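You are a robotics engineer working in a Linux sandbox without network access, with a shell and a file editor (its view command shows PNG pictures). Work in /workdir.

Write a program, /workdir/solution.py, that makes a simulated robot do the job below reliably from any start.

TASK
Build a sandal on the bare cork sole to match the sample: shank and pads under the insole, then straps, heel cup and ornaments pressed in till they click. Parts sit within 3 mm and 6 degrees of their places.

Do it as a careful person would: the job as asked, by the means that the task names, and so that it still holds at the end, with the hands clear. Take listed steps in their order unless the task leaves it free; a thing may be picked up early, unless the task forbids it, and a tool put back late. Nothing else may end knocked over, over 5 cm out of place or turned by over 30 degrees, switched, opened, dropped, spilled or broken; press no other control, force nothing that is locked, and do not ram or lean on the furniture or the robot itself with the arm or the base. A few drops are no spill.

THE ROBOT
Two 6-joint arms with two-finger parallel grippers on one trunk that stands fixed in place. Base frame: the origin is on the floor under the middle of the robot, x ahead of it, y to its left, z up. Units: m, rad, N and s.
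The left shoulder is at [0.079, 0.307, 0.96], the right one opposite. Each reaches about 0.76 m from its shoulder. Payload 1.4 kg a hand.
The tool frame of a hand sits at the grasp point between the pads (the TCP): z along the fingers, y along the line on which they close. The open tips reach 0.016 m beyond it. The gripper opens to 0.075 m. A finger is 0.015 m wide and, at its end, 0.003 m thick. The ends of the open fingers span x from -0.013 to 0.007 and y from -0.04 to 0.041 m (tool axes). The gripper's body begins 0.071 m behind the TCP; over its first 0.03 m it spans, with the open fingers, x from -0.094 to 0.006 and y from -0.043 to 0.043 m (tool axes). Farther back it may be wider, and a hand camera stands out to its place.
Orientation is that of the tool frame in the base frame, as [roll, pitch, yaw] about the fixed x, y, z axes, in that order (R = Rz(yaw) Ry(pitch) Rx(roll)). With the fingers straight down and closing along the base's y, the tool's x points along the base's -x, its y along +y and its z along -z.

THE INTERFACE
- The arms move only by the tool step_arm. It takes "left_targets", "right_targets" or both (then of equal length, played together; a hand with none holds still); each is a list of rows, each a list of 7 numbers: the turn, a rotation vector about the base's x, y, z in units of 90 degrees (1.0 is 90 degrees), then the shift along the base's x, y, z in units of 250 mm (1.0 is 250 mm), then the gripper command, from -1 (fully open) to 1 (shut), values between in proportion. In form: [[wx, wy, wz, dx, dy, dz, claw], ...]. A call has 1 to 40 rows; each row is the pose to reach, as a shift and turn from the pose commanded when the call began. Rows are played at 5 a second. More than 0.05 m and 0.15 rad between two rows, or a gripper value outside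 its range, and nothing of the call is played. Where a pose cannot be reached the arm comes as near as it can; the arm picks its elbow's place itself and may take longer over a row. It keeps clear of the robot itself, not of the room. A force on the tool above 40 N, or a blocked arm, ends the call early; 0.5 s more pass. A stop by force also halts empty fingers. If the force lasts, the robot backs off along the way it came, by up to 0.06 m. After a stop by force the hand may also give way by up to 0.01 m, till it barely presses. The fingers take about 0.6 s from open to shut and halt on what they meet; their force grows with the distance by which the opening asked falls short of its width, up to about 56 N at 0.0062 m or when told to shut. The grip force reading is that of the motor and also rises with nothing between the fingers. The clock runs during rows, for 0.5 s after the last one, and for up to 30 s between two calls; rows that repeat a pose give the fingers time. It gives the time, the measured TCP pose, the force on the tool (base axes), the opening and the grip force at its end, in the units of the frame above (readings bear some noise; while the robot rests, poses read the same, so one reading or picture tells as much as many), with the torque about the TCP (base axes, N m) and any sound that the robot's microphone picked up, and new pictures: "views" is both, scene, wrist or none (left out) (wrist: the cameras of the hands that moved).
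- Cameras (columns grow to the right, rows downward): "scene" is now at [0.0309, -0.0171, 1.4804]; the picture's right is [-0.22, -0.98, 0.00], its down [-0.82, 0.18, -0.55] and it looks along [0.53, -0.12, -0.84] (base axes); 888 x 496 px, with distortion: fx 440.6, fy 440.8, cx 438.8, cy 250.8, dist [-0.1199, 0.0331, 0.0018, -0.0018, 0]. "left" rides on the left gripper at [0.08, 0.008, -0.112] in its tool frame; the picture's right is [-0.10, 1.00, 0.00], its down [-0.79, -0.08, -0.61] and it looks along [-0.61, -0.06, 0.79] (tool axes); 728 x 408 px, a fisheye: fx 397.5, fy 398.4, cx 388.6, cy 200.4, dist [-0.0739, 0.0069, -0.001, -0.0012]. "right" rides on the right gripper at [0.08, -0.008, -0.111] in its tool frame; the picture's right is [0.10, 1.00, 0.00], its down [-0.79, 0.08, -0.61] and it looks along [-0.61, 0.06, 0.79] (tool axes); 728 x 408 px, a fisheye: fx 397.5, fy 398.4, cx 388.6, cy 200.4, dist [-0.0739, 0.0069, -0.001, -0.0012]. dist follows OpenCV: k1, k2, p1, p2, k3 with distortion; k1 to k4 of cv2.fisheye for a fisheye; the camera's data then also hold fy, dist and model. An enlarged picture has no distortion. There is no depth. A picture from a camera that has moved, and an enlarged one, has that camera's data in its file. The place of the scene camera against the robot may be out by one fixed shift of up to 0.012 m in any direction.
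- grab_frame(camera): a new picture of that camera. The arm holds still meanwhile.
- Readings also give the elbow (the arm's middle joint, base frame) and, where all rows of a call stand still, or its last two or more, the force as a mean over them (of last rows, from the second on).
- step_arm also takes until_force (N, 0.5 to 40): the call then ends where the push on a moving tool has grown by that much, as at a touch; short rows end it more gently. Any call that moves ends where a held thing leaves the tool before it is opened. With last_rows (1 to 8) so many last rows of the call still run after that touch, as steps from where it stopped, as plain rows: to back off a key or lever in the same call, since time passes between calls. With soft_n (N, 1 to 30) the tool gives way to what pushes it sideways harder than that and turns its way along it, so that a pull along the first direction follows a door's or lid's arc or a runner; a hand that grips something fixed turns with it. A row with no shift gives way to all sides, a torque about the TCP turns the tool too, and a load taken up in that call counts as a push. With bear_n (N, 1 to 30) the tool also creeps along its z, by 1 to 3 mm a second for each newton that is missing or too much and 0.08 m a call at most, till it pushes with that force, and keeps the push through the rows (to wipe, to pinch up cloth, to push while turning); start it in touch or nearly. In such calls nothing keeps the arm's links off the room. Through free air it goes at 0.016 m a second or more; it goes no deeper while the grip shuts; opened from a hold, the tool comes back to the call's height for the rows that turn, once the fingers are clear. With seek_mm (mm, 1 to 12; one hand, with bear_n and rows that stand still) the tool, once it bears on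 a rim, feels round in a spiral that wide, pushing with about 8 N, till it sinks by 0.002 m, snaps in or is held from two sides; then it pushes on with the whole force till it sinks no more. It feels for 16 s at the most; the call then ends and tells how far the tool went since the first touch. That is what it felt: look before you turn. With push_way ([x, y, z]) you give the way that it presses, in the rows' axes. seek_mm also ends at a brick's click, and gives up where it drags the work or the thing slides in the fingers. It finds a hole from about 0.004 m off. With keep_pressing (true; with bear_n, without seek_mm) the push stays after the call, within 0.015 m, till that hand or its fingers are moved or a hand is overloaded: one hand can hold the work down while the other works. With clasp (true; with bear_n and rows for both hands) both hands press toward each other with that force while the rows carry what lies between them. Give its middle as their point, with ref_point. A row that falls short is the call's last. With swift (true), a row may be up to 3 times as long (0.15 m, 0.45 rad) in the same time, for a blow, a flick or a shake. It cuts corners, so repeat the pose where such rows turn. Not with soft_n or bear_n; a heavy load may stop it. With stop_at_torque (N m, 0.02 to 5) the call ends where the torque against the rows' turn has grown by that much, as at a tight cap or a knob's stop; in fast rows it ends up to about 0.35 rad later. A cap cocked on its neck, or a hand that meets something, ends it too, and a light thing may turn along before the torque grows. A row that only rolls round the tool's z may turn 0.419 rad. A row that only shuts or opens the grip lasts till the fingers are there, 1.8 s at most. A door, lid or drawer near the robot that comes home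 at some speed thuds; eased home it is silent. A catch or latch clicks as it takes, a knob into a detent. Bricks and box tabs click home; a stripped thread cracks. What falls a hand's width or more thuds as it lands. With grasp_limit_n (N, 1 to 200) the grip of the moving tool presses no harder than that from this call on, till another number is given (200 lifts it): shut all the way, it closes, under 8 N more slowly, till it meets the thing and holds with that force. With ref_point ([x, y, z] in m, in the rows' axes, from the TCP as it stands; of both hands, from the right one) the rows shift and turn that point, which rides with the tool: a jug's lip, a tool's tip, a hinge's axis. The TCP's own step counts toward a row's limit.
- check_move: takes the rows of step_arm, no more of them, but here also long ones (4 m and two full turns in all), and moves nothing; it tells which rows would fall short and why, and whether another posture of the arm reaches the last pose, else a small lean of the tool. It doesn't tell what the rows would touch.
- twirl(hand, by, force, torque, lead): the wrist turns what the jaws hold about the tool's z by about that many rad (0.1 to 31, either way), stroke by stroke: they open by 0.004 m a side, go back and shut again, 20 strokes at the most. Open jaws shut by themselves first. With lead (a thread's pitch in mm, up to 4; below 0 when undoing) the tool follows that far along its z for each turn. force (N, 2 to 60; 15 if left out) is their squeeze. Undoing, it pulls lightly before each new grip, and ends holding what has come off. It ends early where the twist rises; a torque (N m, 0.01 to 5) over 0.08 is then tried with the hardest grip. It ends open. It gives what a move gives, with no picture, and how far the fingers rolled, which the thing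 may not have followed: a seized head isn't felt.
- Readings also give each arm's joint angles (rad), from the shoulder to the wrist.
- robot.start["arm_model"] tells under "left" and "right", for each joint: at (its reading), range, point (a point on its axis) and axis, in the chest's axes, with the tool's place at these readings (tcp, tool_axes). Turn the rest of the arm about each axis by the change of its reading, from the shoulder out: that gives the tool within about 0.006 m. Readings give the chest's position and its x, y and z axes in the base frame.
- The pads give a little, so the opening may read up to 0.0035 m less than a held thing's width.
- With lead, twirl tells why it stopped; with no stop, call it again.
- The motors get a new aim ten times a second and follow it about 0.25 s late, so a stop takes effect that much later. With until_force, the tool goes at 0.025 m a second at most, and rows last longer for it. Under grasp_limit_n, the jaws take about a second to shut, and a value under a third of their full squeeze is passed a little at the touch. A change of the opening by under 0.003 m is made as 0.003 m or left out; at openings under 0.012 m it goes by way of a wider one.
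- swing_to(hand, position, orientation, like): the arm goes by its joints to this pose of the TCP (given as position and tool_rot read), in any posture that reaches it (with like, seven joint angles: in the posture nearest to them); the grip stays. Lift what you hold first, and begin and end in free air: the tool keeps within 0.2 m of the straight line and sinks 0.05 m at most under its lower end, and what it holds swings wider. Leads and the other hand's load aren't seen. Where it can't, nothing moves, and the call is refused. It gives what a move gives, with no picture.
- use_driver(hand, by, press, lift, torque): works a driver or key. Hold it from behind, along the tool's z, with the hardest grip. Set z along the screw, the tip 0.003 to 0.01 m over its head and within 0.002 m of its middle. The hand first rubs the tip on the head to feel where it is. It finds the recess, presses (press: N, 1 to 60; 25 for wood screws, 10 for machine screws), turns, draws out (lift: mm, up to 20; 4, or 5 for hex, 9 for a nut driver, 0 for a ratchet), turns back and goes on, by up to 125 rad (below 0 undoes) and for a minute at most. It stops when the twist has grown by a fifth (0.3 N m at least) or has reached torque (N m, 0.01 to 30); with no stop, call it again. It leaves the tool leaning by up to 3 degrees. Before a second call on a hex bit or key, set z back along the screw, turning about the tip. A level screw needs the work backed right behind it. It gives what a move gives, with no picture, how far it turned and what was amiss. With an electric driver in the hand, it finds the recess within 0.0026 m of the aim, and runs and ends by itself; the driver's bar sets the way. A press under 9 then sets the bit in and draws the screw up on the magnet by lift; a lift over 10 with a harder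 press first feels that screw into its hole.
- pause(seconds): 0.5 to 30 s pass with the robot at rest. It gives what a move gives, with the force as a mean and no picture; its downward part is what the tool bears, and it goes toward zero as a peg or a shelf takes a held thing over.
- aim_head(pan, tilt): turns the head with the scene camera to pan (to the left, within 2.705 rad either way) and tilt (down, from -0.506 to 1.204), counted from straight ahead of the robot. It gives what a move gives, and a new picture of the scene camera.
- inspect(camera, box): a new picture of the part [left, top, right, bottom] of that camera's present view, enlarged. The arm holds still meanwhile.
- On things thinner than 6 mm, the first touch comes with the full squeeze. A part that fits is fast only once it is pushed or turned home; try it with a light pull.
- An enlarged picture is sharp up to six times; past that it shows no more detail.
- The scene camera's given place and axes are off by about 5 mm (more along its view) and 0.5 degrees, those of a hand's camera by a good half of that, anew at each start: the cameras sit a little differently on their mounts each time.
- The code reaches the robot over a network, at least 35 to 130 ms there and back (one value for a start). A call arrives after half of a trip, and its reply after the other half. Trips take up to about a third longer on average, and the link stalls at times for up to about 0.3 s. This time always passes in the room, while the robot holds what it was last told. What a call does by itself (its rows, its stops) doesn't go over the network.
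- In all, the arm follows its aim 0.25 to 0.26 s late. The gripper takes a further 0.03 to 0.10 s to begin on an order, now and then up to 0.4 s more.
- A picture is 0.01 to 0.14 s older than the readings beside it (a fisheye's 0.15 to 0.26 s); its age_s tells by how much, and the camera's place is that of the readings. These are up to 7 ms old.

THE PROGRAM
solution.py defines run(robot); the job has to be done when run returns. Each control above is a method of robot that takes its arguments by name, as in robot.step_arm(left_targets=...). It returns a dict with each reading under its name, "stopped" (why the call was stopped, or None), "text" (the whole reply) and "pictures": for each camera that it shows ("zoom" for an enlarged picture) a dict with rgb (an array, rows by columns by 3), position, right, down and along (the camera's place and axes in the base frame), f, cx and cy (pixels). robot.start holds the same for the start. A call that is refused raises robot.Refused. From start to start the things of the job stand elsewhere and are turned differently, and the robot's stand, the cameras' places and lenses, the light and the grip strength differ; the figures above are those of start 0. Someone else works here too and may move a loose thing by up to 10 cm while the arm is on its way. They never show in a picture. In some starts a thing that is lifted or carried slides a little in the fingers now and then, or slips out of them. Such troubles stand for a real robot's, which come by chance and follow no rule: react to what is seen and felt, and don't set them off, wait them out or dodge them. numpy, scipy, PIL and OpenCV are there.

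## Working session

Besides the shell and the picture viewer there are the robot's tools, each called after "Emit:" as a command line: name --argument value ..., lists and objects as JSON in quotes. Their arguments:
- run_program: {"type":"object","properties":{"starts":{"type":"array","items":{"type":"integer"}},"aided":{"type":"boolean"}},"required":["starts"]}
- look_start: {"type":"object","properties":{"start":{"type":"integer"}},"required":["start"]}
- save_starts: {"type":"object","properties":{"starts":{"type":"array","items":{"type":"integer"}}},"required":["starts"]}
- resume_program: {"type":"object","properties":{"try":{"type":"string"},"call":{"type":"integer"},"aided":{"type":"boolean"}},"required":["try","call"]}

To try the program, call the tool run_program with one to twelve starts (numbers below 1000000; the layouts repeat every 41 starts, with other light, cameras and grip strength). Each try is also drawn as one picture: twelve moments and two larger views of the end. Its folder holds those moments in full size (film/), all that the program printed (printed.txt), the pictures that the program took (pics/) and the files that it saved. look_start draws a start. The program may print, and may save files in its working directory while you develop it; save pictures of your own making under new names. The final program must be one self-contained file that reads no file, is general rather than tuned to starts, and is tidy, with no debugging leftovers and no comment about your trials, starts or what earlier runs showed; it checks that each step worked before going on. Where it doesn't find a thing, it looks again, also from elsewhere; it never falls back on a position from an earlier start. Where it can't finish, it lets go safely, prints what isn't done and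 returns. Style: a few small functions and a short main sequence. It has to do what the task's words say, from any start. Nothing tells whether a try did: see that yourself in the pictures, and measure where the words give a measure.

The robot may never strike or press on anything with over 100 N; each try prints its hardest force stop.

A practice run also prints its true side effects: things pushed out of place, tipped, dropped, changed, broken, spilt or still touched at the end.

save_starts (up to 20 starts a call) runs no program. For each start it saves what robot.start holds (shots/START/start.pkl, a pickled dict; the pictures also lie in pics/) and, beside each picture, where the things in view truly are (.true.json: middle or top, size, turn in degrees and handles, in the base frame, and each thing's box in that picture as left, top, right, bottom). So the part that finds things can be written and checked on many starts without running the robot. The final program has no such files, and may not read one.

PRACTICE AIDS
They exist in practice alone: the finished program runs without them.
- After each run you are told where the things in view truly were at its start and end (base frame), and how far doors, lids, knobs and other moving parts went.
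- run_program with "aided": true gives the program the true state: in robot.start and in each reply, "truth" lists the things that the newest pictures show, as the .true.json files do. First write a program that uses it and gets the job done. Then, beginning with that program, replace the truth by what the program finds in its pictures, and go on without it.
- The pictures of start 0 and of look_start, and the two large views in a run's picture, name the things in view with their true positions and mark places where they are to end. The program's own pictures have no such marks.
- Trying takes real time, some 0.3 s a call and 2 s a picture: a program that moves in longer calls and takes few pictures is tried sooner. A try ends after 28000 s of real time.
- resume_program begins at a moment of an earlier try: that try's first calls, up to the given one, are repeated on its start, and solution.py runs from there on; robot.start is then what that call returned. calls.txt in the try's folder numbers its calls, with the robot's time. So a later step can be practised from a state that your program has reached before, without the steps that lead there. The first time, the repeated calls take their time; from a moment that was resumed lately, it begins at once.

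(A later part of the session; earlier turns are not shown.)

```bash
cd /workdir && cat src/30_vision.py src/40_find.py
```

```text
# ---------------------------------------------------------------- seeing

def tone(rgb):
    """Brightness, redness and yellowness, such that light and colour cast only add to them."""
    r, g, b = np.moveaxis(np.log(np.asarray(rgb, np.float32) + 6), -1, 0)
    return np.stack([0.35 * (r + g + b) / 3, 1.3 * (r - g), 0.9 * (g - b)], -1).astype(np.float32)


def sample(image, pixels):
    x, y = np.moveaxis(pixels.astype(np.float32), -1, 0)
    return cv2.remap(image, x, y, cv2.INTER_LINEAR, borderMode=cv2.BORDER_REPLICATE)


def raw_pixels(lens, points):
    """Where points in a camera's frame show in its distorted picture."""
    r = np.linalg.norm(points[:, :2], axis=1, keepdims=True) + 1e-9
    out = np.arctan2(r, points[:, 2:]) if lens["model"] == "fisheye" else r / points[:, 2:]
    return lens["f"] * out * (1 + lens["dist"][0] * out ** 2 + lens["dist"][1] * out ** 4) * points[:, :2] / r + [lens["cx"], lens["cy"]]


class Picture:
    """A picture without distortion and its camera's pose in some frame."""

    def __init__(self, shot, T=None):
        self.T = pose(np.c_[shot["right"], shot["down"], shot["along"]], shot["position"]) if T is None else T
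        self.f, self.centre = shot["f"], np.array([shot["cx"], shot["cy"]]) - 0.5
        self.rgb = np.asarray(shot["rgb"])
        self.size = np.array(self.rgb.shape[1::-1])
        self.blurs = {}

    def placed(self, T):
        other = copy.copy(self)
        other.T = T
        return other

    def scale(self, point):
        """Pixels to a metre at this point."""
        return self.f / ((point - self.T[:3, 3]) @ self.T[:3, 2])

    def tones(self, blur):
        if blur not in self.blurs:
            self.blurs[blur] = tone(cv2.GaussianBlur(self.rgb.astype(np.float32), (0, 0), blur))
        return self.blurs[blur]

    def pixels(self, points):
        local = (points - self.T[:3, 3]) @ self.T[:3, :3]
        return local[..., :2] / np.maximum(local[..., 2:], 1e-3) * self.f + self.centre

    def shows(self, points, margin=0):
        pixels = self.pixels(points)
        return ((pixels > margin) & (pixels < self.size - margin)).all(-1)

    def read(self, pixels, blur):
        return sample(self.tones(blur), pixels)


class Outline:
    """Points on the visible edges of a solid, with the change of tone to be expected across each."""

    def __init__(self, picture, solid, T, others=(), count=400):
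        view = inv(picture.T)
        local = view @ T
        front = ((inv(local)[:3, 3] - solid.anchor) * solid.normal).sum(1) > 0
        a, b = front[solid.sides.T]
        edges = np.flatnonzero((a != b) | (a & solid.sharp))
        ends = picture.pixels(apply(T, solid.ends[edges]))
        along = ends[:, 1] - ends[:, 0]
        shown = ((ends.max(1) > 0) & (ends.min(1) < picture.size)).all(1)
        run = np.r_[0, np.cumsum(np.minimum(np.linalg.norm(along, axis=1), 1000) * shown + 1e-9)]
        at = (np.arange(count) + (0.5 + 0.618 * np.arange(count)) % 1) / count * run[-1]
        k = np.maximum(np.searchsorted(run, at) - 1, 0)
        edge, part = edges[k], (at - run[k]) / (run[k + 1] - run[k])
        points = solid.ends[edge, 0] + part[:, None] * (solid.ends[edge, 1] - solid.ends[edge, 0])
        depth, pixels = apply(local, points)[:, 2], picture.pixels(apply(T, points))
        normal = unit(along[k])[:, ::-1] * [1, -1]
        rays = (np.r_[pixels - 0.05 * normal, pixels + 0.05 * normal] - picture.centre) / picture.f
        z, face = solid.hit(local, rays)
        own = face >= 0
        material = np.where(own, solid.material[face], TABLE)
        for other, place in others:
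            z2, face2 = other.hit(view @ place, rays)
            nearer = z2 < z
            z[nearer], material[nearer], own[nearer] = z2[nearer], other.material[face2[nearer]], False
        z, own, material, face = (v.reshape(2, -1) for v in (z, own, material, face))
        on = own & ((np.abs(z - depth) < 0.6 * MM) | (face[..., None] == solid.sides[edge]).any(-1))
        smooth = on.all(0) & (material[0] == material[1]) & (solid.normal[face].prod(0).sum(1) > 0.8)
        keep = on.any(0) & (on | (z > depth - 0.6 * MM)).all(0) & ~smooth & picture.shows(apply(T, points), 3) & (depth > 0.02)
        self.edge, self.part, self.points, self.normal = edge[keep], part[keep], points[keep], normal[keep]
        self.pixels, self.material, self.on = pixels[keep], material[:, keep], on[:, keep]
        self.change = TONES[self.material[1]] - TONES[self.material[0]]
        self.plain = np.linalg.norm(self.change, axis=1) < 0.05
        self.change[self.plain] = [0.1, 0, 0]
        self.spacing = run[-1] / count

    def strength(self, step):
        """How well steps of tone, one set for each point, agree with those expected: 0 to 1."""
        shape = (-1,) + (1,) * (step.ndim - 2)
        size = np.linalg.norm(self.change, axis=1).reshape(shape)
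        seen = np.einsum("n...k,nk->n...", step, unit(self.change).astype(np.float32))
        seen = np.where(self.plain.reshape(shape), np.abs(step[..., 0]), seen)
        return np.maximum(seen, 0) / (np.abs(seen) + 0.25 * size + 0.03)

    def measure(self, picture, reach):
        """Offset of the best edge within reach (pixels) along each point's normal, and its strength."""
        blur = 0.8 if reach < 10 else 1.5
        stride = max(0.5, reach / 16)
        s = np.arange(-reach, reach + 0.01, stride)
        line = self.pixels[:, None] + s[:, None] * self.normal[:, None]
        n, t = self.normal[:, None], self.normal[:, None, ::-1] * [1, -1]
        step = sum(picture.read(line + 1.3 * blur * n + k * t, blur) - picture.read(line - 1.3 * blur * n + k * t, blur)
                   for k in (-1.5, 0, 1.5)) / 3
        power = self.strength(step)
        peak = (power[:, 1:-1] >= power[:, :-2]) & (power[:, 1:-1] > power[:, 2:])
        best = np.argmax(peak * power[:, 1:-1] * (1 - 0.35 * (s[1:-1] / reach) ** 2), axis=1)
        rows = np.arange(len(best))
        a, b, c = (power[rows, best + i] for i in range(3))
        offset = s[best + 1] + stride * np.clip(0.5 * (a - c) / np.minimum(a - 2 * b + c, -1e-6), -1, 1)
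        return offset, b * peak[rows, best]


def slopes(picture, outline, T):
    """Pixels by which each outline point moves along its normal for a nudge of the pose T."""
    world = apply(T, outline.points)
    local = (world - picture.T[:3, 3]) @ picture.T[:3, :3]
    n = outline.normal
    g = np.c_[n, -(n * local[:, :2]).sum(1) / local[:, 2]] * (picture.f / local[:, 2:]) @ picture.T[:3, :3].T
    return np.c_[g, np.cross(world - T[:3, 3], g)]


def slide(picture, outline, reach):
    """The shift in the picture, up to reach pixels, at which the outline fits best, and how well."""
    stride = max(1.5, reach / 20)
    s = np.arange(-reach, reach + 0.01, stride)
    grid = np.stack(np.meshgrid(s, s), -1).reshape(-1, 2)
    blur = round(0.7 * stride * 2) / 2
    at, n = outline.pixels[:, None] + grid, 1.5 * blur * outline.normal[:, None]
    power = outline.strength(picture.read(at + n, blur) - picture.read(at - n, blur))
    weight = np.where(outline.plain, 0.3, 1.0)
    score = weight @ power / weight.sum() * (1 - 0.1 * (grid ** 2).sum(1) / reach ** 2)
    return grid[score.argmax()], score.max()


def swung(picture, solid, T, reach, others=()):
    """The pose T, swung about the camera by up to reach metres to where the solid's outline fits best."""
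    outline = Outline(picture, solid, T, others, 250)
    if len(outline.points) < 15:
        return T
    eye, middle = picture.T[:3, 3], apply(T, outline.points).mean(0)
    step = picture.T[:3, :2] @ slide(picture, outline, reach * picture.scale(middle))[0] / picture.scale(middle)
    R = Rotation.align_vectors([middle + step - eye], [middle - eye])[0].as_matrix()
    return pose(R, eye - R @ eye) @ T


def belief(T, pivot, spread):
    """Information on the pose T, from spreads of its shift and turn along and about the axes of a pivot."""
    back, arm = pivot[:3, :3].T, pivot[:3, 3] - T[:3, 3]
    A = np.block([[back, back @ np.cross(np.eye(3), arm).T], [0 * back, back]]) / np.array(spread)[:, None]
    return A.T @ A


class Fit:
    """The pose of a solid that best explains the edges in some pictures, given a guess and its spread."""

    def __init__(self, views, solid, guess, spread, reaches=(16, 8, 4, 3), start=None, count=500):
        self.T = guess if start is None else start
        prior = np.diag(1 / np.square(spread)) if np.ndim(spread) == 1 else spread
        self.quality, self.info, self.seen = 0.0, prior, 0
        for reach in reaches:
            outlines = [(p, Outline(p, solid, self.T, others, count)) for p, others in views]
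            outlines = [(p, o) for p, o in outlines if len(o.points)]
            if sum(len(o.points) for _, o in outlines) < 15:
                self.quality = 0.0
                return
            J = np.concatenate([slopes(p, o, self.T) for p, o in outlines])
            offset, power = np.concatenate([o.measure(p, reach) for p, o in outlines], axis=1)
            plain = np.concatenate([o.plain for _, o in outlines])
            density = np.concatenate([np.full(len(o.points), min(1, o.spacing / 12)) for _, o in outlines])
            trust = np.clip(power / 0.6, 0, 1) ** 2 * np.where(plain, 0.3, 1) * density
            d, pull = np.zeros(6), gap(guess, self.T)
            for scale in reach * np.geomspace(0.6, 0.2, 6):
                w = trust / (1 + ((offset - J @ d) / scale) ** 2) ** 2 / (0.7 * scale) ** 2
                self.info = J.T @ (w[:, None] * J) + prior
                d = np.linalg.solve(self.info, J.T @ (w * offset) + prior @ pull)
            self.T = nudged(self.T, d)
            good = (np.abs(offset - J @ d) < reach / 2) & (power > 0.3)
            self.quality, self.seen = np.average(good, weights=np.where(plain, 0.1, 1)), len(good)


# ---------------------------------------------------------------- finding things on the table

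TABLE_Z, TABLE_SIZE = 0.74, np.array([0.42, 1.2])
TILTS = {"shank": (0,), "toe strap": (0, 90), "wide strap": (0, 90), "instep strap": (0, 90), "heel cup": (0, 90),
         "small stud": (0, 42, 90, 180), "large stud": (0, 31, 90, 180), "buckle": (0, 180)}
SUPPORTS = {"shank": ("block", 0.012), "insole": ("rest", 0.014), "buckle": ("stand", 0.018)}
ROUND = ("heel pad", "small stud", "large stud")
SEARCH_ORDER = (("sole",), ("sample",), ("insole", "buckle", "shank", "heel pad", "forefoot pad", "sign"), ("stand",),
                ("heel cup", *ARCHES), ("large stud", "small stud"))
REVERSIBLE = ("shank", "forefoot pad", "buckle", *ARCHES)
PROPS = [np.eye(3), *turn(0, [-0.45, 0.45]), *turn(1, [-0.45, 0.45])]


def lying(name, tilt, x=0.0, y=0.0, yaw=0.0, level=0.0, prop=PROPS[0]):
    """Pose of a thing that rests, tilted by so many degrees and perhaps propped up, with its middle over (x, y)."""
    solid, R = SOLIDS[name], prop @ turn(0, np.radians(tilt))
    base = np.r_[(R @ solid.middle)[:2], (solid.points @ R[2]).min()]
    return pose(turn(2, yaw), [x, y, TABLE_Z + level]) @ pose(R, -base)


def middle_of(name, T):
    return apply(T, SOLIDS[name].middle[None])[..., 0, :]


def settled(name, T):
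    """The resting pose that is nearest to T."""
    x, y, z = middle_of(name, T)
    tilt = np.degrees(np.arccos(np.clip(T[2, 2], -1, 1)))
    tilt = min(TILTS.get(name, (0,)), key=lambda t: abs(t - tilt))
    yaw = np.arctan2(T[1, 0], T[0, 0]) if tilt % 180 == 0 else np.arctan2(T[0, 2], -T[1, 2])
    return min((lying(name, tilt, x, y, yaw, level) for level in levels_of(name)), key=lambda P: abs(middle_of(name, P)[2] - z))


def perched(name, T):
    """Whether a part lies on or against another thing."""
    heights = np.sort(apply(np.array([T, settled(name, T)]), SOLIDS[name].points)[..., 2])
    return name in SEATS and np.abs(heights[0] - heights[1]).max() > 0.007


def unseated(name, T, seat_pose):
    """The farthest that a point of the part lies from its place; a round part may be turned."""
    off = gap(T, seat_pose) * [1, 1, 1, 1, 1, name not in ROUND]
    return np.linalg.norm(off[:3] + np.cross(off[3:], SOLIDS[name].points @ T[:3, :3].T), axis=1).max()


def twins_of(name):
    """Turns that leave a part looking the same."""
    count = 24 if name in ROUND else 2 if name in REVERSIBLE else 1
    return pose(turn(2, np.arange(count) * 2 * np.pi / count))


def levels_of(name):
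    return (SUPPORTS[name][1], 0.0) if name in SUPPORTS else (0.0,)


def yaws_of(name, tilt, step):
    if name in ROUND and tilt % 180 == 0:
        return np.zeros(1)
    return np.arange(0, np.pi if name in REVERSIBLE and tilt % 180 == 0 else 2 * np.pi, np.radians(step))


def top_view(shots, size=0.0006):
    """One picture, looking straight down, from several that were taken from the same place."""
    first = Picture(shots[0])
    eye, R = first.T[:3, 3], np.array([[0, -1, 0], [-1, 0, 0], [0, 0, -1.0]])
    f, centre = (eye[2] - TABLE_Z) / size, (np.array([0.9, 0.92]) - eye[1::-1]) / size
    rgb = np.zeros((int(0.82 / size), int(1.7 / size), 3), np.uint8)
    back = np.linalg.inv([[f, 0, centre[0] - 0.5], [0, f, centre[1] - 0.5], [0, 0, 1]])
    for p in map(Picture, shots):
        warp = np.array([[p.f, 0, p.centre[0]], [0, p.f, p.centre[1]], [0, 0, 1]]) @ p.T[:3, :3].T @ R @ back
        cv2.warpPerspective(p.rgb, warp, rgb.shape[1::-1], rgb, cv2.INTER_LINEAR | cv2.WARP_INVERSE_MAP,
                            cv2.BORDER_TRANSPARENT)
    return Picture({"rgb": rgb, "f": f, "cx": centre[0], "cy": centre[1]}, pose(R, eye))


def ground(picture, pixels, height=TABLE_Z):
    """Where the rays of these pixels come down to that height."""
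    rays = np.concatenate([(pixels - picture.centre) / picture.f, np.ones(pixels.shape[:-1] + (1,))], -1)
    rays = rays @ picture.T[:3, :3].T
    return picture.T[:3, 3] + rays * (height - picture.T[2, 3]) / np.minimum(rays[..., 2:], -1e-3)


def find_table(view):
    """Near right and far left corner of the table's top."""
    step = 0.004
    grid = np.stack(np.meshgrid(np.arange(0.1, 0.92, step), np.arange(-0.9, 1.0, step), [TABLE_Z], indexing="ij"), -1)[:, :, 0]
    tones = view.read(view.pixels(grid), 1.5)
    central = (np.abs(grid[..., 0] - 0.48) < 0.1) & (np.abs(grid[..., 1]) < 0.4)
    off = np.linalg.norm((tones - np.median(tones[central], axis=0)) * [0.2, 1, 1], axis=-1)
    deep, wide = np.rint(TABLE_SIZE / step).astype(int)
    weights = np.repeat([-4, 0, 1, 4], [8, 3, deep - 8, 8])[:, None] * np.ones(wide)
    sums = cv2.matchTemplate(np.exp(-(off / 0.06) ** 2).astype(np.float32), weights.astype(np.float32), cv2.TM_CCORR)
    row, column = np.unravel_index(sums.argmax(), sums.shape)
    light = np.median(tones[:, column:column + wide, 0], axis=1)
    near_far = np.clip(row + 11 + deep + np.arange(-4, 12), 0, len(light) - 1)
    shadow = near_far[(light - ndimage.median_filter(light, 7))[near_far].argmin()]
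    corner = np.array([grid[shadow, 0, 0] - step - TABLE_SIZE[0], grid[0, column, 1]])
    return np.array([corner, corner + TABLE_SIZE])


class Finder:
    """Finds resting things in one picture by their colours, and checks them by their edges."""

    def __init__(self, picture, table, known=()):
        self.picture, self.others, self.close = picture, [], bool(known)
        self.shrink = max(1, round(0.0012 * picture.f / (picture.T[2, 3] - TABLE_Z)))
        tones = picture.tones(0.8)[::self.shrink, ::self.shrink]
        spots = ground(picture, np.indices(tones.shape[1::-1]).T * self.shrink)[..., :2]
        self.on_table = ((spots > table[0]) & (spots < table[1])).all(-1)
        self.open = ((spots > table[0]) & (spots < table[1] + [0.07, 0.02])).all(-1)
        self.shown, self.level = np.full(self.open.shape, TABLE, np.uint8), np.zeros(self.open.shape)
        for solid, T in known:
            self.explain(solid, T)
        self.tones, self.unlike = tones - np.median(tones[self.on_table & self.open], axis=0), {}
        if self.close:
            near = {m: ndimage.binary_dilation(self.shown == m, iterations=3) for m in np.unique(self.shown)}
            expected = np.any([where & ((self.match(m) > 0.55) | (m == FINGER)) for m, where in near.items()], 0)
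            self.open |= ndimage.binary_dilation(self.shown != TABLE, iterations=2) & ~expected

    def match(self, material):
        """How much each pixel is like this material: 1 if alike, 0 if no more so than the table."""
        if material not in self.unlike:
            weights = np.array([0.6 if material in (BLACK, CARD) else 0.25, 1, 1], np.float32)
            apart = np.linalg.norm(TONES[material] * weights) if material not in (TABLE, MIRROR) else np.float32(1e-6)
            self.unlike[material] = np.linalg.norm((self.tones - TONES[material]) * weights, axis=-1) / apart
        return np.clip(1.3 * (1 - self.unlike[material]), 0, 1)

    def pattern(self, solid, T, cells=26):
        """Pixels of a grid over the solid and the material that each shows, and pixels all round it."""
        pixels = self.picture.pixels(apply(T, solid.points))
        pitch = np.ptp(pixels, axis=0).prod() ** 0.5 / cells
        grid = np.stack(np.meshgrid(*map(np.arange, pixels.min(0) - 3 * pitch, pixels.max(0) + 3 * pitch, [pitch] * 2)), -1)
        rays = (grid.reshape(-1, 2) - self.picture.centre) / self.picture.f
        face = solid.hit(inv(self.picture.T) @ T, rays)[1].reshape(grid.shape[:2])
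        ring = ndimage.binary_dilation(face >= 0, iterations=3) & ~ndimage.binary_dilation(face >= 0)
        return grid[face >= 0] / self.shrink, solid.material[face[face >= 0]], grid[ring] / self.shrink

    def poses_at(self, name, peak):
        """Poses in which a thing may lie at this place in the picture."""
        level = self.level[tuple(slice(max(0, i - 6), i + 7) for i in peak)].max() * self.close
        tilts = TILTS.get(name, (0,)) if self.close or name not in CARRIERS else (0,)
        for tilt, prop in itertools.product(tilts, PROPS if level and name in (*UPPERS, "shank") else PROPS[:1]):
            height = middle_of(name, lying(name, tilt, level=level or levels_of(name)[0], prop=prop))[2]
            x, y, _ = ground(self.picture, peak[::-1] * self.shrink, height)
            yield from (lying(name, tilt, x, y, yaw, level or levels_of(name)[0], prop) for yaw in yaws_of(name, tilt, 12))

    def guesses(self, name, solid):
        """Likely poses of a thing, by colour alone, each with its score."""
        centre = ground(self.picture, np.argwhere(self.on_table).mean(0)[::-1] * self.shrink)
        shares = np.bincount(self.pattern(solid, lying(name, 0, *centre[:2]))[1])
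        radius = solid.radius * self.picture.f / (self.picture.T[2, 3] - TABLE_Z) / self.shrink
        maps = {m: cv2.GaussianBlur(self.match(m) * self.open, (0, 0), radius / 25) for m in np.unique(solid.material)}
        own = np.max([maps[m] for m in np.flatnonzero(shares > 0.15 * shares.sum())], axis=0)
        heat = cv2.GaussianBlur(own * self.on_table, (0, 0), radius / 2.5)
        peaks = np.argwhere((heat == ndimage.maximum_filter(heat, int(radius) + 1)) & (heat > 0.03))
        steps = np.linspace(-0.6, 0.6, 17) * radius
        shifts = np.stack(np.meshgrid(steps, steps), -1).reshape(-1, 1, 2)
        for peak in sorted(peaks, key=lambda p: -heat[tuple(p)])[:3 if self.close else 5]:
            for T in self.poses_at(name, peak):
                inside, materials, ring = self.pattern(solid, T)
                score = sum(sample(maps[m], inside[materials == m] + shifts).sum(1) for m in np.unique(materials))
                score = (score - 0.7 * sample(own, ring + shifts).sum(1)) / len(inside)
                middle = middle_of(name, T)
                spot = ground(self.picture, (peak[::-1] + shifts[score.argmax(), 0]) * self.shrink, middle[2])
                yield score.max(), shift(spot - middle) @ T

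    def check(self, name, solid, guess):
        height, lean = (0.01, 0.2) if perched(name, guess) else (0.002, 0.01)
        prior = belief(guess, shift(middle_of(name, guess)), [0.01, 0.01, height, lean, lean, 0.2])
        return Fit([(self.picture, self.others)], solid, guess, prior, (12, 8, 5, 3), count=250)

    def find(self, name, solid):
        """A score from 0 to 1 and the best pose for a thing."""
        guesses = sorted(self.guesses(name, solid), key=lambda guess: -guess[0])[:12 if self.close else 5]
        fits = [(min(1, score / 0.5), self.check(name, solid, T)) for score, T in guesses]
        return max(((share * fit.quality * (fit.seen > 60), fit.T) for share, fit in fits), key=lambda f: f[0], default=(0, None))

    def search(self, solids, last):
        """Poses of those things that the picture shows: first those that are where they were, then the large and plain."""
        fits = {name: self.check(name, solid, last[name]) for name, solid in solids.items() if name in last}
        poses = {name: fit.T for name, fit in fits.items() if fit.quality > 0.65}
        for name, T in poses.items():
            self.explain(solids[name], T)
        for group in SEARCH_ORDER:
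            found = {name: self.find(name, solids[name]) for name in group if name in solids and name not in poses}
            while found and max(score for score, _ in found.values()) > (0.58 if self.close else 0.4):
                name = max(found, key=lambda n: found[n][0])
                poses[name] = found.pop(name)[1]
                self.explain(solids[name], poses[name])
                for other, (_, T) in found.items():
                    if T is not None and np.linalg.norm(middle_of(other, T) - middle_of(name, poses[name])) < 0.05:
                        found[other] = self.find(other, solids[other])
            for name in set(found) & set(last) - set(SEATS):
                self.explain(solids[name], last[name])
        return poses

    def explain(self, solid, T):
        """Leaves the pixels of a thing that was found out of further searches, and notes what they should show."""
        self.others.append((solid, T))
        points, materials = apply(T, solid.skin[0]), solid.skin[1]
        order = np.argsort(-points @ self.picture.T[:3, 2])
        order = order[self.picture.shows(points[order], self.shrink)]
        where = tuple(np.rint(self.picture.pixels(points[order]) / self.shrink).astype(int).T[::-1])
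        self.shown[where], self.level[where] = materials[order], (points[order, 2] - TABLE_Z) * (materials[order] != FINGER)
        self.open &= cv2.dilate(self.shown, np.ones((4, 4), np.uint8)) == TABLE
```

```bash
cd /workdir && cat src/50_arm.py src/60_plan.py
```

```text
# ---------------------------------------------------------------- the arms

UPPER_ARM, FOREARM, FOREARM_BEND, WRIST = 0.264, np.hypot(0.245, 0.06), np.arctan2(0.06, 0.245), 0.074
WRIST_TO_TCP = np.array([0.044, 0, 0.1663])
JOINT_LIMITS = np.array([[-1.7, -1.536, 0.035, -1.536, -1.536, -2.059], [1.7, 2.059, 3.054, 1.536, 1.536, 2.059]])
LAGS = np.outer([-1, 1], [5, 15, 10, 8, 8, 6]) * 1e-3
STIFFNESS = np.array([80, 80, 80, 10, 10, 10.0])
TUCKED = np.array([0, -0.55, 2.0, 1.5, 0, 0])
OPEN = 75


class Trouble(Exception):
    """A step did not go as planned."""


MISHAPS = (Trouble, ValueError, IndexError, cv2.error)


class Arm:
    """Joints: base yaw, shoulder, elbow, wrist pitch, wrist yaw and roll."""

    def __init__(self, side):
        self.side, self.outward = side, 1 if side == "left" else -1
        self.base = np.array([0.06, 0.3 * self.outward, 0.96])

    def chain(self, joints):
        """The tool's pose, and a point on each joint's axis, and those axes."""
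        yaw, shoulder, elbow, pitch, swing, roll = np.moveaxis(joints, -1, 0)
        heading, slope = turn(2, yaw), shoulder + elbow - np.pi / 2
        rises = np.stack([0 * yaw, np.pi / 2 - shoulder, FOREARM_BEND - slope, -slope - pitch], -1)[..., None]
        links = (np.cos(rises) * heading[..., None, :, 0] + np.sin(rises) * UP) * [[0.02], [UPPER_ARM], [FOREARM], [WRIST]]
        points = self.base + np.concatenate([0 * links[..., :1, :], links, 0 * links[..., :1, :]], -2).cumsum(-2)
        pitched = heading @ turn(1, slope + pitch)
        R = pitched @ turn(2, swing) @ turn(0, roll) @ turn(1, np.pi / 2)
        axes = np.stack([heading[..., 2], *[heading[..., 1]] * 3, pitched[..., 2], R[..., 2]], -2)
        return pose(R, points[..., 5, :] + R @ WRIST_TO_TCP), points, axes

    def forward(self, joints):
        return self.chain(joints)[0]

    def jacobian(self, joints, point):
        _, points, axes = self.chain(joints)
        return np.c_[np.cross(axes, point - points), axes].T

    def inverse(self, T):
        """Joints for a pose of the tool, and by how much they keep from their limits and the elbow from being straight."""
        R = T[..., :3, :3]
        x, y, z = np.moveaxis(T[..., :3, 3] - R @ WRIST_TO_TCP - self.base, -1, 0)
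        yaw = np.arctan2(y, x)
        M = turn(2, -yaw) @ R @ turn(1, -np.pi / 2)
        down = np.arctan2(-M[..., 2, 0], M[..., 0, 0])
        r, z = np.hypot(x, y) - 0.02 - WRIST * np.cos(down), z + WRIST * np.sin(down)
        d = np.hypot(r, z)
        shoulder = np.arctan2(r, z) - np.arccos(np.clip((UPPER_ARM ** 2 + d ** 2 - FOREARM ** 2) / (2 * UPPER_ARM * d), -1, 1))
        slope = FOREARM_BEND - np.arctan2(z - UPPER_ARM * np.cos(shoulder), r - UPPER_ARM * np.sin(shoulder))
        joints = np.stack([yaw, shoulder, slope - shoulder + np.pi / 2, down - slope,
                           np.arcsin(np.clip(M[..., 1, 0], -1, 1)), np.arctan2(-M[..., 1, 2], M[..., 1, 1])], -1)
        room = np.minimum(joints - JOINT_LIMITS[0], JOINT_LIMITS[1] - joints).min(-1)
        return joints, np.minimum(room, joints[..., 2] - FOREARM_BEND - 0.27)


class Rig:
    """The robot's controls, with the latest readings kept."""

    def __init__(self, robot):
        self.robot, self.readings, self.snaps = robot, dict(robot.start), 0

    def __call__(self, control, **arguments):
        try:
            reply = getattr(self.robot, control)(**arguments)
        except self.robot.Refused as refusal:
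            raise Trouble(f"the robot refused: {refusal}") from refusal
        self.readings.update(reply)
        self.snaps += "snap" in reply.get("heard", "")
        return reply


class Hand(Arm):
    """Moves one arm. Its joints truly stand at their readings plus offsets, which its camera finds."""

    def __init__(self, rig, side):
        super().__init__(side)
        self.rig, self.offsets, self.opening = rig, np.zeros(6), OPEN
        self.aim, self.lags = self.joints, LAGS
        self.held = self.grasp = self.seen = self.range = None
        self.lens = rig.readings["pictures"][side]
        self.mount = inv(self.read_pose) @ Picture(self.lens).T

    def reading(self, name):
        return self.rig.readings[f"{self.side}_{name}"]

    @property
    def width(self):
        return self.reading("width") / MM

    @property
    def read_pose(self):
        return pose(Rotation.from_euler("xyz", self.reading("tool_rot")).as_matrix(), self.reading("position"))

    @property
    def joints(self):
        yaw, shoulder, _, elbow, pitch, swing, roll = self.reading("joint angles")
        rough = np.array([-yaw * self.outward, shoulder, elbow, pitch, (swing - np.pi / 2) * self.outward, -roll * self.outward])
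        T, weights = self.forward(rough), np.repeat([7, 0.7], 3)
        A = self.jacobian(rough, T[:3, 3]) * weights[:, None]
        return rough + self.offsets + np.linalg.solve(A.T @ A + np.eye(6), A.T @ (weights * gap(self.read_pose, T)))

    @property
    def tool(self):
        return self.forward(self.joints)

    @property
    def hold(self):
        """The held part's pose in the tool frame: as it was seen, but at the range from the camera that was felt."""
        ray = middle_of(self.held, self.seen) - self.mount[:3, 3]
        return shift(unit(ray) * self.range - ray) @ self.seen if self.range else self.seen

    def synchronise(self):
        """Makes the commanded pose a known one."""
        T = self.read_pose
        self.rig("swing_to", hand=self.side, position=T[:3, 3].tolist(), orientation=list(self.reading("tool_rot")))
        self.aim = self.inverse(T)[0]

    def play(self, path, **options):
        """Commands these joint positions, one a row; tells whether the call ran to its end."""
        for first in range(0, len(path), 20):
            aims = np.clip(np.array(path[first:first + 20]) - self.offsets, *JOINT_LIMITS)
            start, claw = self.forward(self.aim), 1 - 2 * self.opening / OPEN
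            steps = [gap(T, start) for T in self.forward(aims)]
            rows = [np.r_[d[3:] / (np.pi / 2), d[:3] / 0.25, claw].tolist() for d in steps]
            if stop := self.rig("step_arm", **{f"{self.side}_targets": rows}, **options)["stopped"]:
                self.aim = self.joints - self.offsets
                if "left the tool" in stop:
                    raise Trouble("it slipped out of the fingers")
                return False
            self.aim = aims[-1]
        return True

    def rows_to(self, corners, pace):
        """Joint positions along straight lines from the present aim through these, at most pace metres apart."""
        path = [self.aim + self.offsets]
        for corner in corners:
            line = np.linspace(path[-1], corner, 21)
            steps = np.array([gap(a, b) for a, b in itertools.pairwise(self.forward(line))])
            size = np.maximum(np.linalg.norm(steps[:, :3], axis=1), np.linalg.norm(steps[:, 3:], axis=1) * 0.32).max()
            path += list(np.linspace(path[-1], corner, int(20 * size / pace) + 2)[1:])
        return path[1:]

    def go(self, *corners, pace=0.04, free=True):
        """Moves through these joint positions, aiming past the last for a moment by as much as the joints trail."""
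        sense = np.clip((corners[-1] - (corners[-2] if len(corners) > 1 else self.joints)) / 0.001, -1, 1)
        shares = (1 + np.outer([-1, 1], sense)) / 2
        path = self.rows_to([*corners[:-1], corners[-1] + (shares * self.lags).sum(0)], pace)
        if not self.play(path + path[-1:] * 2 + [corners[-1] + self.lags.mean(0)]):
            raise Trouble("the arm was stopped")
        short = (corners[-1] - self.joints) * np.abs(sense) * free
        self.lags = np.clip(self.lags + (0.3 + 0.4 * shares) * short, LAGS - 0.014, LAGS + 0.014)

    def reach(self, *tools, free=True):
        """Moves the tool through these poses nearby."""
        self.go(*self.inverse(np.array(tools))[0], pace=0.01 if free else 0.004, free=free)

    def grip(self, opening, **options):
        self.opening = opening
        return self.play([self.aim + self.offsets] * 2, **options)

    def push(self, tool, point, force, rows=2):
        """Aims so far past a pose of the tool that it bears with this force on a point."""
        joints = self.inverse(tool)[0]
        aim = joints + self.lags.mean(0) + np.array(force) @ self.jacobian(joints, point)[:3] / STIFFNESS
        self.play(list(np.linspace(self.aim + self.offsets, aim, rows + 1)[1:]) + [aim] * 2)

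    def look(self, points):
        """An enlarged picture that takes in these points, as far as they lie in the clear part of the view."""
        eye = self.tool @ self.mount
        pixels = np.clip(raw_pixels(self.lens, apply(inv(eye), points)), (120, 15), (660, 300))
        low, high = pixels.min(0) - 14, pixels.max(0) + 14
        side = np.clip((high - low).max(), 130, 400)
        corner = np.clip((low + high - side) / 2, 0, np.array(self.lens["rgb"].shape[1::-1]) - side)
        shot = self.rig("inspect", camera=self.side, box=np.r_[corner, corner + side].astype(int).tolist())["pictures"]["zoom"]
        return Picture(shot, eye)


# ---------------------------------------------------------------- planning

LEANS, STANDOFF = range(-50, 51, 10), 0.035
SIGHT_LINE = np.linspace((80, 0, -112), (45, 0, -35), 4) * MM


@functools.lru_cache(maxsize=80)
def hand_balls(opening):
    """Balls (x, y, z, radius) that stand for the gripper, in the tool frame."""
    depths = np.r_[16:-24:-4, -24:-63:-9.5]
    front, back, inner, outer = (np.interp(-depths, -np.array(FINGER_RINGS)[:, 0], v) for v in np.array(FINGER_RINGS).T[1:])
    edges = [(front, outer), (back, np.minimum(outer, inner + 3)), ((front + back) / 2, outer / 2 + 1)]
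    balls = [np.c_[x, side * (opening / 2 + y), depths, (16 - depths) / 20] for x, y in edges for side in (-1, 1)]
    balls.append(np.c_[tips(opening) / MM, np.zeros(4)])
    balls.append([(-92, side * (opening / 2 + y), -54, 2) for side in (-1, 1) for y in (4, 16, 28)])
    balls.append([(x, y, -75, 12) for x in (-88, -44, 0) for y in np.linspace(-1, 1, 5) * max(35, opening / 2 + 15)])
    balls.append([(85, 0, -115, 23), (45, 0, -115, 24), (-44, 0, -115, 38), (-44, 0, -155, 38)])
    return np.concatenate(balls) * MM


class Room:
    """Distances to the things on the table, to the wall, to the furniture beside the table and to the robot's plate."""
    CELL, LAYERS = 0.002, 80

    def __init__(self, table, things):
        self.table, self.corner = table, np.r_[table[0] - 0.04, TABLE_Z]
        heights = np.zeros(((TABLE_SIZE + 0.08) / self.CELL).astype(int))
        for solid, T in things:
            points = (apply(T, solid.skin[0]) - self.corner) / self.CELL
            cells = np.clip(np.rint(points[:, :2]).astype(int), 0, np.array(heights.shape) - 1)
            np.maximum.at(heights, tuple(cells.T), points[:, 2] - 1)
        layers = [np.full(heights.shape, 0.06, np.float32)]
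        for k in range(self.LAYERS):
            across = (cv2.distanceTransform((heights <= k).astype(np.uint8), cv2.DIST_L2, 3) - 0.5) * self.CELL
            layers.append(np.minimum(across, layers[-1] + 0.8 * self.CELL))
        self.field = np.stack(layers[1:], -1)

    def distance(self, points):
        x, y, z = np.moveaxis(points, -1, 0)
        cells = np.clip(np.rint((points - self.corner) / self.CELL).astype(int), 0, np.array(self.field.shape) - 1)
        things = self.field[tuple(np.moveaxis(cells, -1, 0))] + np.maximum(z - TABLE_Z - self.LAYERS * self.CELL, 0)
        inside = np.minimum(y - self.table[0, 1], self.table[1, 1] - y)
        beside = np.minimum(np.max([inside + 0.06, z - 0.975, 0.13 - x], 0), np.max([inside + 0.12, z - 1.25, 0.23 - x], 0))
        plate = np.hypot(np.maximum(x - 0.16, 0), np.maximum(np.abs(z - 0.84) - 0.045, 0)) - 0.002
        return np.min([things, beside, self.table[1, 0] - x, plate], 0)

    def clearance(self, arm, joints, balls):
        """Least distance of an arm from everything, and its least height over the table."""
        T, points, axes = arm.chain(joints)
        links = np.stack([points[:, 2], points[:, 2:4].mean(1), points[:, 3], points[:, 4] + 0.04 * axes[:, 4],
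                          points[:, 4] - 0.04 * axes[:, 4]], 1)
        centres = np.concatenate([apply(T, balls[:, :3]), links], 1).astype(np.float32)
        radii = np.r_[balls[:, 3], 0.055, 0.05, 0.05, 0.04, 0.04]
        return (self.distance(centres) - radii).min(1), (centres[..., 2] - radii).min(1) - TABLE_Z


class Grasp:
    """A way to hold a part: the tool's pose in the part's frame, and the width between the fingers (mm)."""

    def __init__(self, name, flip, centre, axis, lean, ahead=-UP, spare=5, floor=None, wall=False, pinch=None, cost=0.0,
                 final=True):
        self.cost, self.final, self.width = cost, final, np.inf
        for _ in range(4 if wall else 1):
            y = unit(np.array(axis, float))
            z = Rotation.from_rotvec(y * np.radians(lean)).apply(unit(ahead - y * (y @ ahead)))
            R = np.c_[np.cross(y, z) * flip, y * flip, z]
            self.T = pose(R, (np.array(centre) - 13 * z) * MM)
            if floor is not None:
                self.T[2, 3] += floor * MM - apply(self.T, tips(0))[:, 2].min()
            held = self.between(name, 20 if wall else 80)
            if len(held) < 12:
                return
            if wall:
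                normal = R @ np.linalg.svd(held - held.mean(0), full_matrices=False)[2][2]
                axis = normal * np.sign(normal @ y)
        low, high = held[:, 1].min(), held[:, 1].max()
        if pinch is not None:
            off = abs(apply(self.T, held[held[:, 1] > high - 0.3] * MM)[:, 1].mean() / MM - pinch)
            if off > 2:
                return
        self.T, self.away = self.T @ shift(0, (low + high) / 2 * MM, 0), unit(-z - 2 * ahead) @ R
        if held[:, 2].min() > -50 and (high - low < 8.5 or not wall):
            self.width, self.opening = high - low, round(min(OPEN, high - low + 2 * spare))

    def entries(self, askew):
        """Poses of the tool in which to shut the fingers: a thin part turns into line when it is pinched askew."""
        angles = np.array([-0.42, -0.21, 0.21, 0.42]) * min(1, 10 / self.width)
        turns = np.r_[turn(0, angles), turn(2, angles)] if askew else np.eye(3)[None]
        return self.T @ shift(0, 0, 0.013) @ pose(turns) @ shift(0, 0, -0.013)

    def between(self, name, reach):
        """Points of the part (mm, tool frame) that lie in the fingers' way."""
        x, y, z = points = apply(inv(self.T), SOLIDS[name].skin[0]).T / MM
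        rings = np.array(FINGER_RINGS)
        back, outer = (np.interp(-z, -rings[:, 0], rings[:, k]) for k in (2, 4))
        return points.T[(z < 17) & (x < 7.5) & (x > np.minimum(back, -7.5)) & (np.abs(y) < reach / 2 + outer)]


def strap_grasps(name):
    """From above by the edges; by the wall while it lies on an edge; and by a leg, aslant, to stand it up."""
    (line, normals), edge = arch_of(name), SLOTS[name][3] / 2 + 3
    yield from (dict(centre=(0, 0, line[:, 1].max() - 5), axis=(0, 1, 0), lean=lean, spare=4) for lean in LEANS)
    legs = [(0, z, slant) for z in (11, 13, 17, 24, 32) for slant in (43, 47, 51, 53) if z < 0.5 * line[:, 1].max()]
    walls = [(i, line[i, 1], slant) for i in np.linspace(1, len(line) // 2, 5).astype(int) for slant in (-30, -15, 0, 15, 30)]
    for (i, z, slant), side in itertools.product(legs + walls, (1, -1)):
        yield dict(centre=(line[i, 0], side * (edge - (edge / 2 - 3 if slant > 30 else 9)), z), lean=side * slant, wall=True,
                   axis=(normals[i, 0], 0, normals[i, 1]), ahead=np.array([0, -side, 0]), spare=6, final=False)


def cup_grasps():
    """Across both sides, where a press bears on all tabs alike; across the front, to stand it up; or by the rim."""
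    for y, lean in itertools.product((11, 14, 17, 20), LEANS):
        yield dict(centre=(0, y, 38), axis=(1, 0, 0), lean=lean, pinch=CUP_MIDDLE)
    for lean in (*range(-45, 46, 15), -60, -75, -90, -105, -120):
        yield dict(centre=(0, 35, 24), axis=(1, 0, 0), lean=lean, final=False)
    wall = curve(mirrored(CUP_WALL), 29)
    for i, lean in itertools.product((2, 5, 8, 11, 14, 17, 20, 23, 26), range(-75, 76, 15)):
        yield dict(centre=wall[i] - 8 * UP, axis=(*normals_of(wall)[i], 0), lean=lean, spare=4, wall=True, cost=2,
                   final=7 < i < 21)


def plain_grasps(name):
    """Square to the part's sides; or askew, where there is no other way to reach it."""
    centre, floor, axes = {
        "shank": ((0, 0, 0), 1.5, (0,)), "heel pad": ((0, 0, 0), 3.3, (0,)), "forefoot pad": ((0, 0, 0), 3.3, (90, 0, 35, -35)),
        "insole": ((-2, -18, 0), -3.5, (1.7,)), "buckle": ((0, 0, 0), 3.2, (90, 0, 65, -65))}.get(name, ((0, 0, 0), 6.8, (0,)))
    for (rank, yaw), lean in itertools.product(enumerate(axes), range(0, 56, 5) if name in ROUND else (-57, *LEANS, 57)):
        yield dict(centre=centre, axis=turn(2, np.radians(yaw))[:, 0], lean=lean, floor=floor, cost=1.5 * rank, final=rank < 2)
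    if name == "shank":
        for y, slope, lean in itertools.product((-27, 27), (-30, -20, -10, 10, 20, 30), (-25, 0, 25)):
            yield dict(centre=(0, y, 1), axis=turn(1, np.radians(slope))[:, 0], lean=lean, cost=abs(slope) / 10, final=False)
    elif name == "insole":
        yield from (dict(centre=centre, axis=(1, 0.03, 0), lean=lean, floor=0.8, cost=2 + abs(lean) / 5) for lean in range(-20, 21, 5))
        for slope, lean in itertools.product((-12, -6, 6, 12), (-20, 0, 20)):
            yield dict(centre=(-2, -18, -abs(slope) / 2), axis=(1, 0.03, np.radians(slope)), lean=lean, cost=3, final=False)
    elif name in CARRIERS and name in ROUND:
        yield from (dict(centre=(0, 0, 8), axis=(1, 0, 0), lean=lean, cost=0.5, final=False) for lean in range(-180, 180, 15))


@functools.cache
def grasps_of(name):
    ways = strap_grasps(name) if name in ARCHES else cup_grasps() if name == "heel cup" else plain_grasps(name)
    grasps = [Grasp(name, flip, **way) for way in ways for flip in (1, -1)]
    return [grasp for grasp in grasps if grasp.width < OPEN - 4]


def posture_costs(arm, room, tools, opening):
    """Cost of bringing the tool to each of these poses; infinite where that cannot be done."""
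    costs, can = np.full(len(tools), np.inf), np.flatnonzero(tools[:, 2, 2] < -0.5)
    joints, play = arm.inverse(tools[can])
    can, joints, play = (v[play > 0.06] for v in (can, joints, play))
    hover, hover_play = arm.inverse(backed(tools[can], STANDOFF + 0.005))
    play = np.min([play, hover_play, arm.inverse(raised(tools[can], 0.02))[1]], 0)
    can, joints, hover, play = (v[play > 0.04] for v in (can, joints, hover, play))
    if len(can):
        free, height = room.clearance(arm, joints, hand_balls(opening))
        free = np.minimum(free, room.clearance(arm, hover, hand_balls(opening)[-4:])[0])
        cramped = 0.006 / np.maximum(free, 2e-4) - 5000 * np.minimum(free, 0) + 0.001 / np.maximum(height, 1e-4)
        strained = 4 * (1 + tools[can, 2, 2]) + 0.08 / play + np.interp(joints[:, 2], (0.5, 0.9, 1.25), (6, 1, 0))
        blinkered = 3 * np.clip(1 - room.distance(apply(tools[can], SIGHT_LINE)).min(1) / 0.035, 0, 1)
        costs[can] = np.where((free > -0.004) & (height > 0.0005), cramped + strained + blinkered, np.inf)
    return costs


def drop_of(name, grip, opening):
    """The lift that keeps the fingers off the table when they put down a flat part that they reach under."""
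    return shift(0, 0, 0 if name in UPPERS else max(0, 0.0015 - apply(grip, tips(opening))[:, 2].min()))


def grasp_costs(arms, room, name, poses, dropped=False):
    """Costs by arm, grasp and pose of the part."""
    lifts = [drop_of(name, g.T, g.opening) if dropped and name == "shank" else np.eye(4) for g in grasps_of(name)]
    return np.array([[g.cost + posture_costs(arm, room, lift @ poses @ g.T, g.opening) for g, lift in zip(grasps_of(name), lifts)]
                     for arm in arms])


def free_places(name, room):
    """Resting poses on free spots of the table, for a part to be put down and taken anew."""
    (x0, y0), (x1, y1) = room.table
    spots = np.array([(x, y, TABLE_Z) for x in np.arange(max(x0 + 0.06, 0.26), min(x1 - 0.07, 0.58), 0.01)
                      for y in np.arange(max(y0 + 0.12, -0.5), min(y1 - 0.12, 0.5), 0.01)])
    free = room.distance(spots) - min(SOLIDS[name].radius, 0.042)
    merit, chosen = np.where(free > 0.008, np.minimum(free, 0.04), 0), []
    while merit.max() > 0 and len(chosen) < 36:
        chosen.append(spots[merit.argmax()])
        merit[np.linalg.norm(spots - chosen[-1], axis=1) < 0.055] = 0
    tilts = (6, 90) if name in ARCHES else (0, 90) if name in UPPERS else (0,)
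    poses = np.array([lying(name, tilt, x, y, yaw) for x, y, _ in chosen for tilt in tilts for yaw in yaws_of(name, tilt, 20)])
    points = apply(poses, few(SOLIDS[name].skin[0]))
    return poses[(room.distance(points).min(1) > 0.008) & ((points[..., :2] > room.table[0]) & (points[..., :2] < room.table[1])).all((1, 2))]


class Plan:
    """What the rest of a part's way to its seat costs, by arm and grasp, directly or by way of stops on the table."""

    def __init__(self, arms, name, seat_pose, room):
        self.arms, self.name, self.room, self.twins = arms, name, room, twins_of(name)
        self.stops = self.onward = None
        self.seats = shift(0, 0, 0.012 if name in INLAYS else 0.005) @ seat_pose @ self.twins
        self.ahead = 2 * grasp_costs(arms, room, name, self.seats).min(2)
        self.ahead[:, [not grasp.final for grasp in grasps_of(name)]] = np.inf

    def consider_stops(self):
        """Works out in which poses the part can be put down, and the cost from each onward."""
        if self.stops is None:
            places, twins = free_places(self.name, self.room), self.twins[::max(1, len(self.twins) // 12)]
            self.stops = (places[:, None] @ twins).reshape(-1, 4, 4)
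            costs = grasp_costs(self.arms, self.room, self.name, self.stops, dropped=True)
            for _ in range(3):
                onward = (costs + self.ahead[..., None]).min((0, 1)).reshape(-1, len(twins)).min(1)
                self.onward = 6 + np.repeat(onward, len(twins))
                self.ahead = np.minimum(self.ahead, (costs + self.onward).min(2, initial=np.inf))

    def options(self, T, room, habit, askew):
        """The best of the ways to take the part at T: its whole cost, its own share of that, arm, grasp and tool pose."""
        grasps, rest = grasps_of(self.name), T if perched(self.name, T) else settled(self.name, T)
        tools = np.array([(rest @ self.twins[:, None] @ grasp.entries(askew)).reshape(-1, 4, 4) for grasp in grasps])
        openings = [min(OPEN, grasp.opening + 8 * askew) for grasp in grasps]
        own = np.array([[grasp.cost + 4 * askew + posture_costs(arm, room, *way) for grasp, *way in zip(grasps, tools, openings)]
                        for arm in self.arms])
        if (own + self.ahead[..., None]).min() > 10.5:
            self.consider_stops()
        tools = T @ inv(rest) @ tools
        away = [np.abs(arm.inverse(backed(tools, STANDOFF))[0] - arm.joints).max(-1) for arm in self.arms]
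        costs = own + self.ahead[..., None] + habit * np.minimum(away, 0.6)
        a, g, k = np.unravel_index(costs.argmin(), costs.shape)
        grasp = copy.copy(grasps[g])
        grasp.opening = openings[g]
        return costs[a, g, k], own[a, g, k], self.arms[a], grasp, tools[g, k]

    def choose(self, T, room, habit):
        """The best arm and grasp for the part at T, and the tool's pose for that. Habit favours the present posture."""
        best = self.options(T, room, habit, False)
        if best[1] > 12 or np.isinf(best[0]):
            best = min(best, self.options(T, room, habit, True), key=lambda option: option[0])
        if np.isinf(best[0]):
            raise Trouble(f"no hand can get at the {self.name}")
        return best[2:]

    def goal(self, arm, grip, opening, final):
        """Where to take the part, given the tool's pose in its frame, and whether that is the seat."""
        direct = 2 * posture_costs(arm, self.room, self.seats @ grip, opening) + (0 if final else np.inf)
        if direct.min() > 9:
            self.consider_stops()
            poses = drop_of(self.name, grip, opening) @ self.stops
            away = np.abs(arm.inverse(poses @ grip)[0] - arm.joints).max(-1)
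            costs = posture_costs(arm, self.room, poses @ grip, opening) + self.onward + 0.3 * away
            if costs.min(initial=np.inf) < direct.min():
                return poses[costs.argmin()], False
        if np.isinf(direct.min()):
            raise Trouble(f"there is no place for the {self.name}")
        return self.seats[direct.argmin()], True


def route(hand, goal, room, load=None):
    """Corners of a short, clear way to these joint positions. A load (points in the tool frame) stays over the table."""
    def lifts(joints):
        raised = [hand.inverse(shift(0, 0, h) @ hand.forward(joints)) for h in (0.03, 0.06, 0.1, 0.15)]
        return [joints] + [u for u, play in raised if play > 0.04]

    def drawn_in(joints, part):
        return joints + part * (TUCKED - joints) * [0, 1, 1, 1, 1, 0]

    start, best = hand.joints, (np.inf, None)
    balls = hand_balls(round(max(hand.width, hand.opening)))
    balls = balls if load is None else np.r_[balls, np.c_[load, np.zeros(len(load))]]
    for a, b, part in itertools.product(lifts(start), lifts(goal), (0, 0.25, 0.55, 1)):
        corners = np.array([start, a, drawn_in(a, part), drawn_in(b, part), b, goal])
        run = np.r_[0, np.cumsum(np.abs(np.diff(corners, axis=0)) @ [0.4, 0.4, 0.3, 0.2, 0.2, 0.08])]
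        if run[-1] < best[0]:
            at = np.linspace(0, run[-1], int(run[-1] / 0.015) + 2)
            path = np.stack([np.interp(at, run, joint) for joint in corners.T], 1)
            free = np.min(room.clearance(hand, path, balls), 0)
            cost = run[-1] + (np.maximum(0.025 - free, 0) ** 2).sum() * 1500 + 10 * (free < min(0.002, free[0], free[-1]) - 0.001).sum()
            if load is not None:
                cost += 2 * np.maximum(room.table[0] + 0.04 - hand.forward(path)[:, :2, 3], 0).sum()
            best = min(best, (cost, [c for c, step in zip(corners[1:], np.diff(run)) if step > 1e-6] or [goal]), key=lambda b: b[0])
    if best[0] > 20:
        raise Trouble("there is no clear way")
    return best[1]


def viewpoints(hand, room, point, near, far, height):
    """Joint positions, at least so high over the table, at which the hand's camera sees this point above the fingers."""
    middle, spread = np.array([0, 0.4, 1.5, 0.7, 0, 0]), np.array([1.4, 0.8, 1.0, 0.75, 0.6, 1.8])
    joints = middle + spread * np.random.default_rng(0).uniform(-1, 1, (120000, 6))
    local = apply(inv(hand.forward(joints) @ hand.mount), np.array([point]))[:, 0]
    distance = np.linalg.norm(local, axis=1)
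    joints = joints[(unit(local) @ unit(np.array([0, -0.17, 1])) > 0.993) & (distance > near) & (distance < far)]
    free, above = room.clearance(hand, joints, hand_balls(OPEN))
    tools = hand.forward(joints)
    return joints[(free > 0.04) & (above > height) & (tools[:, 2, 2] < -0.6) & ((tools @ hand.mount)[:, 2, 2] < -0.6)]
```

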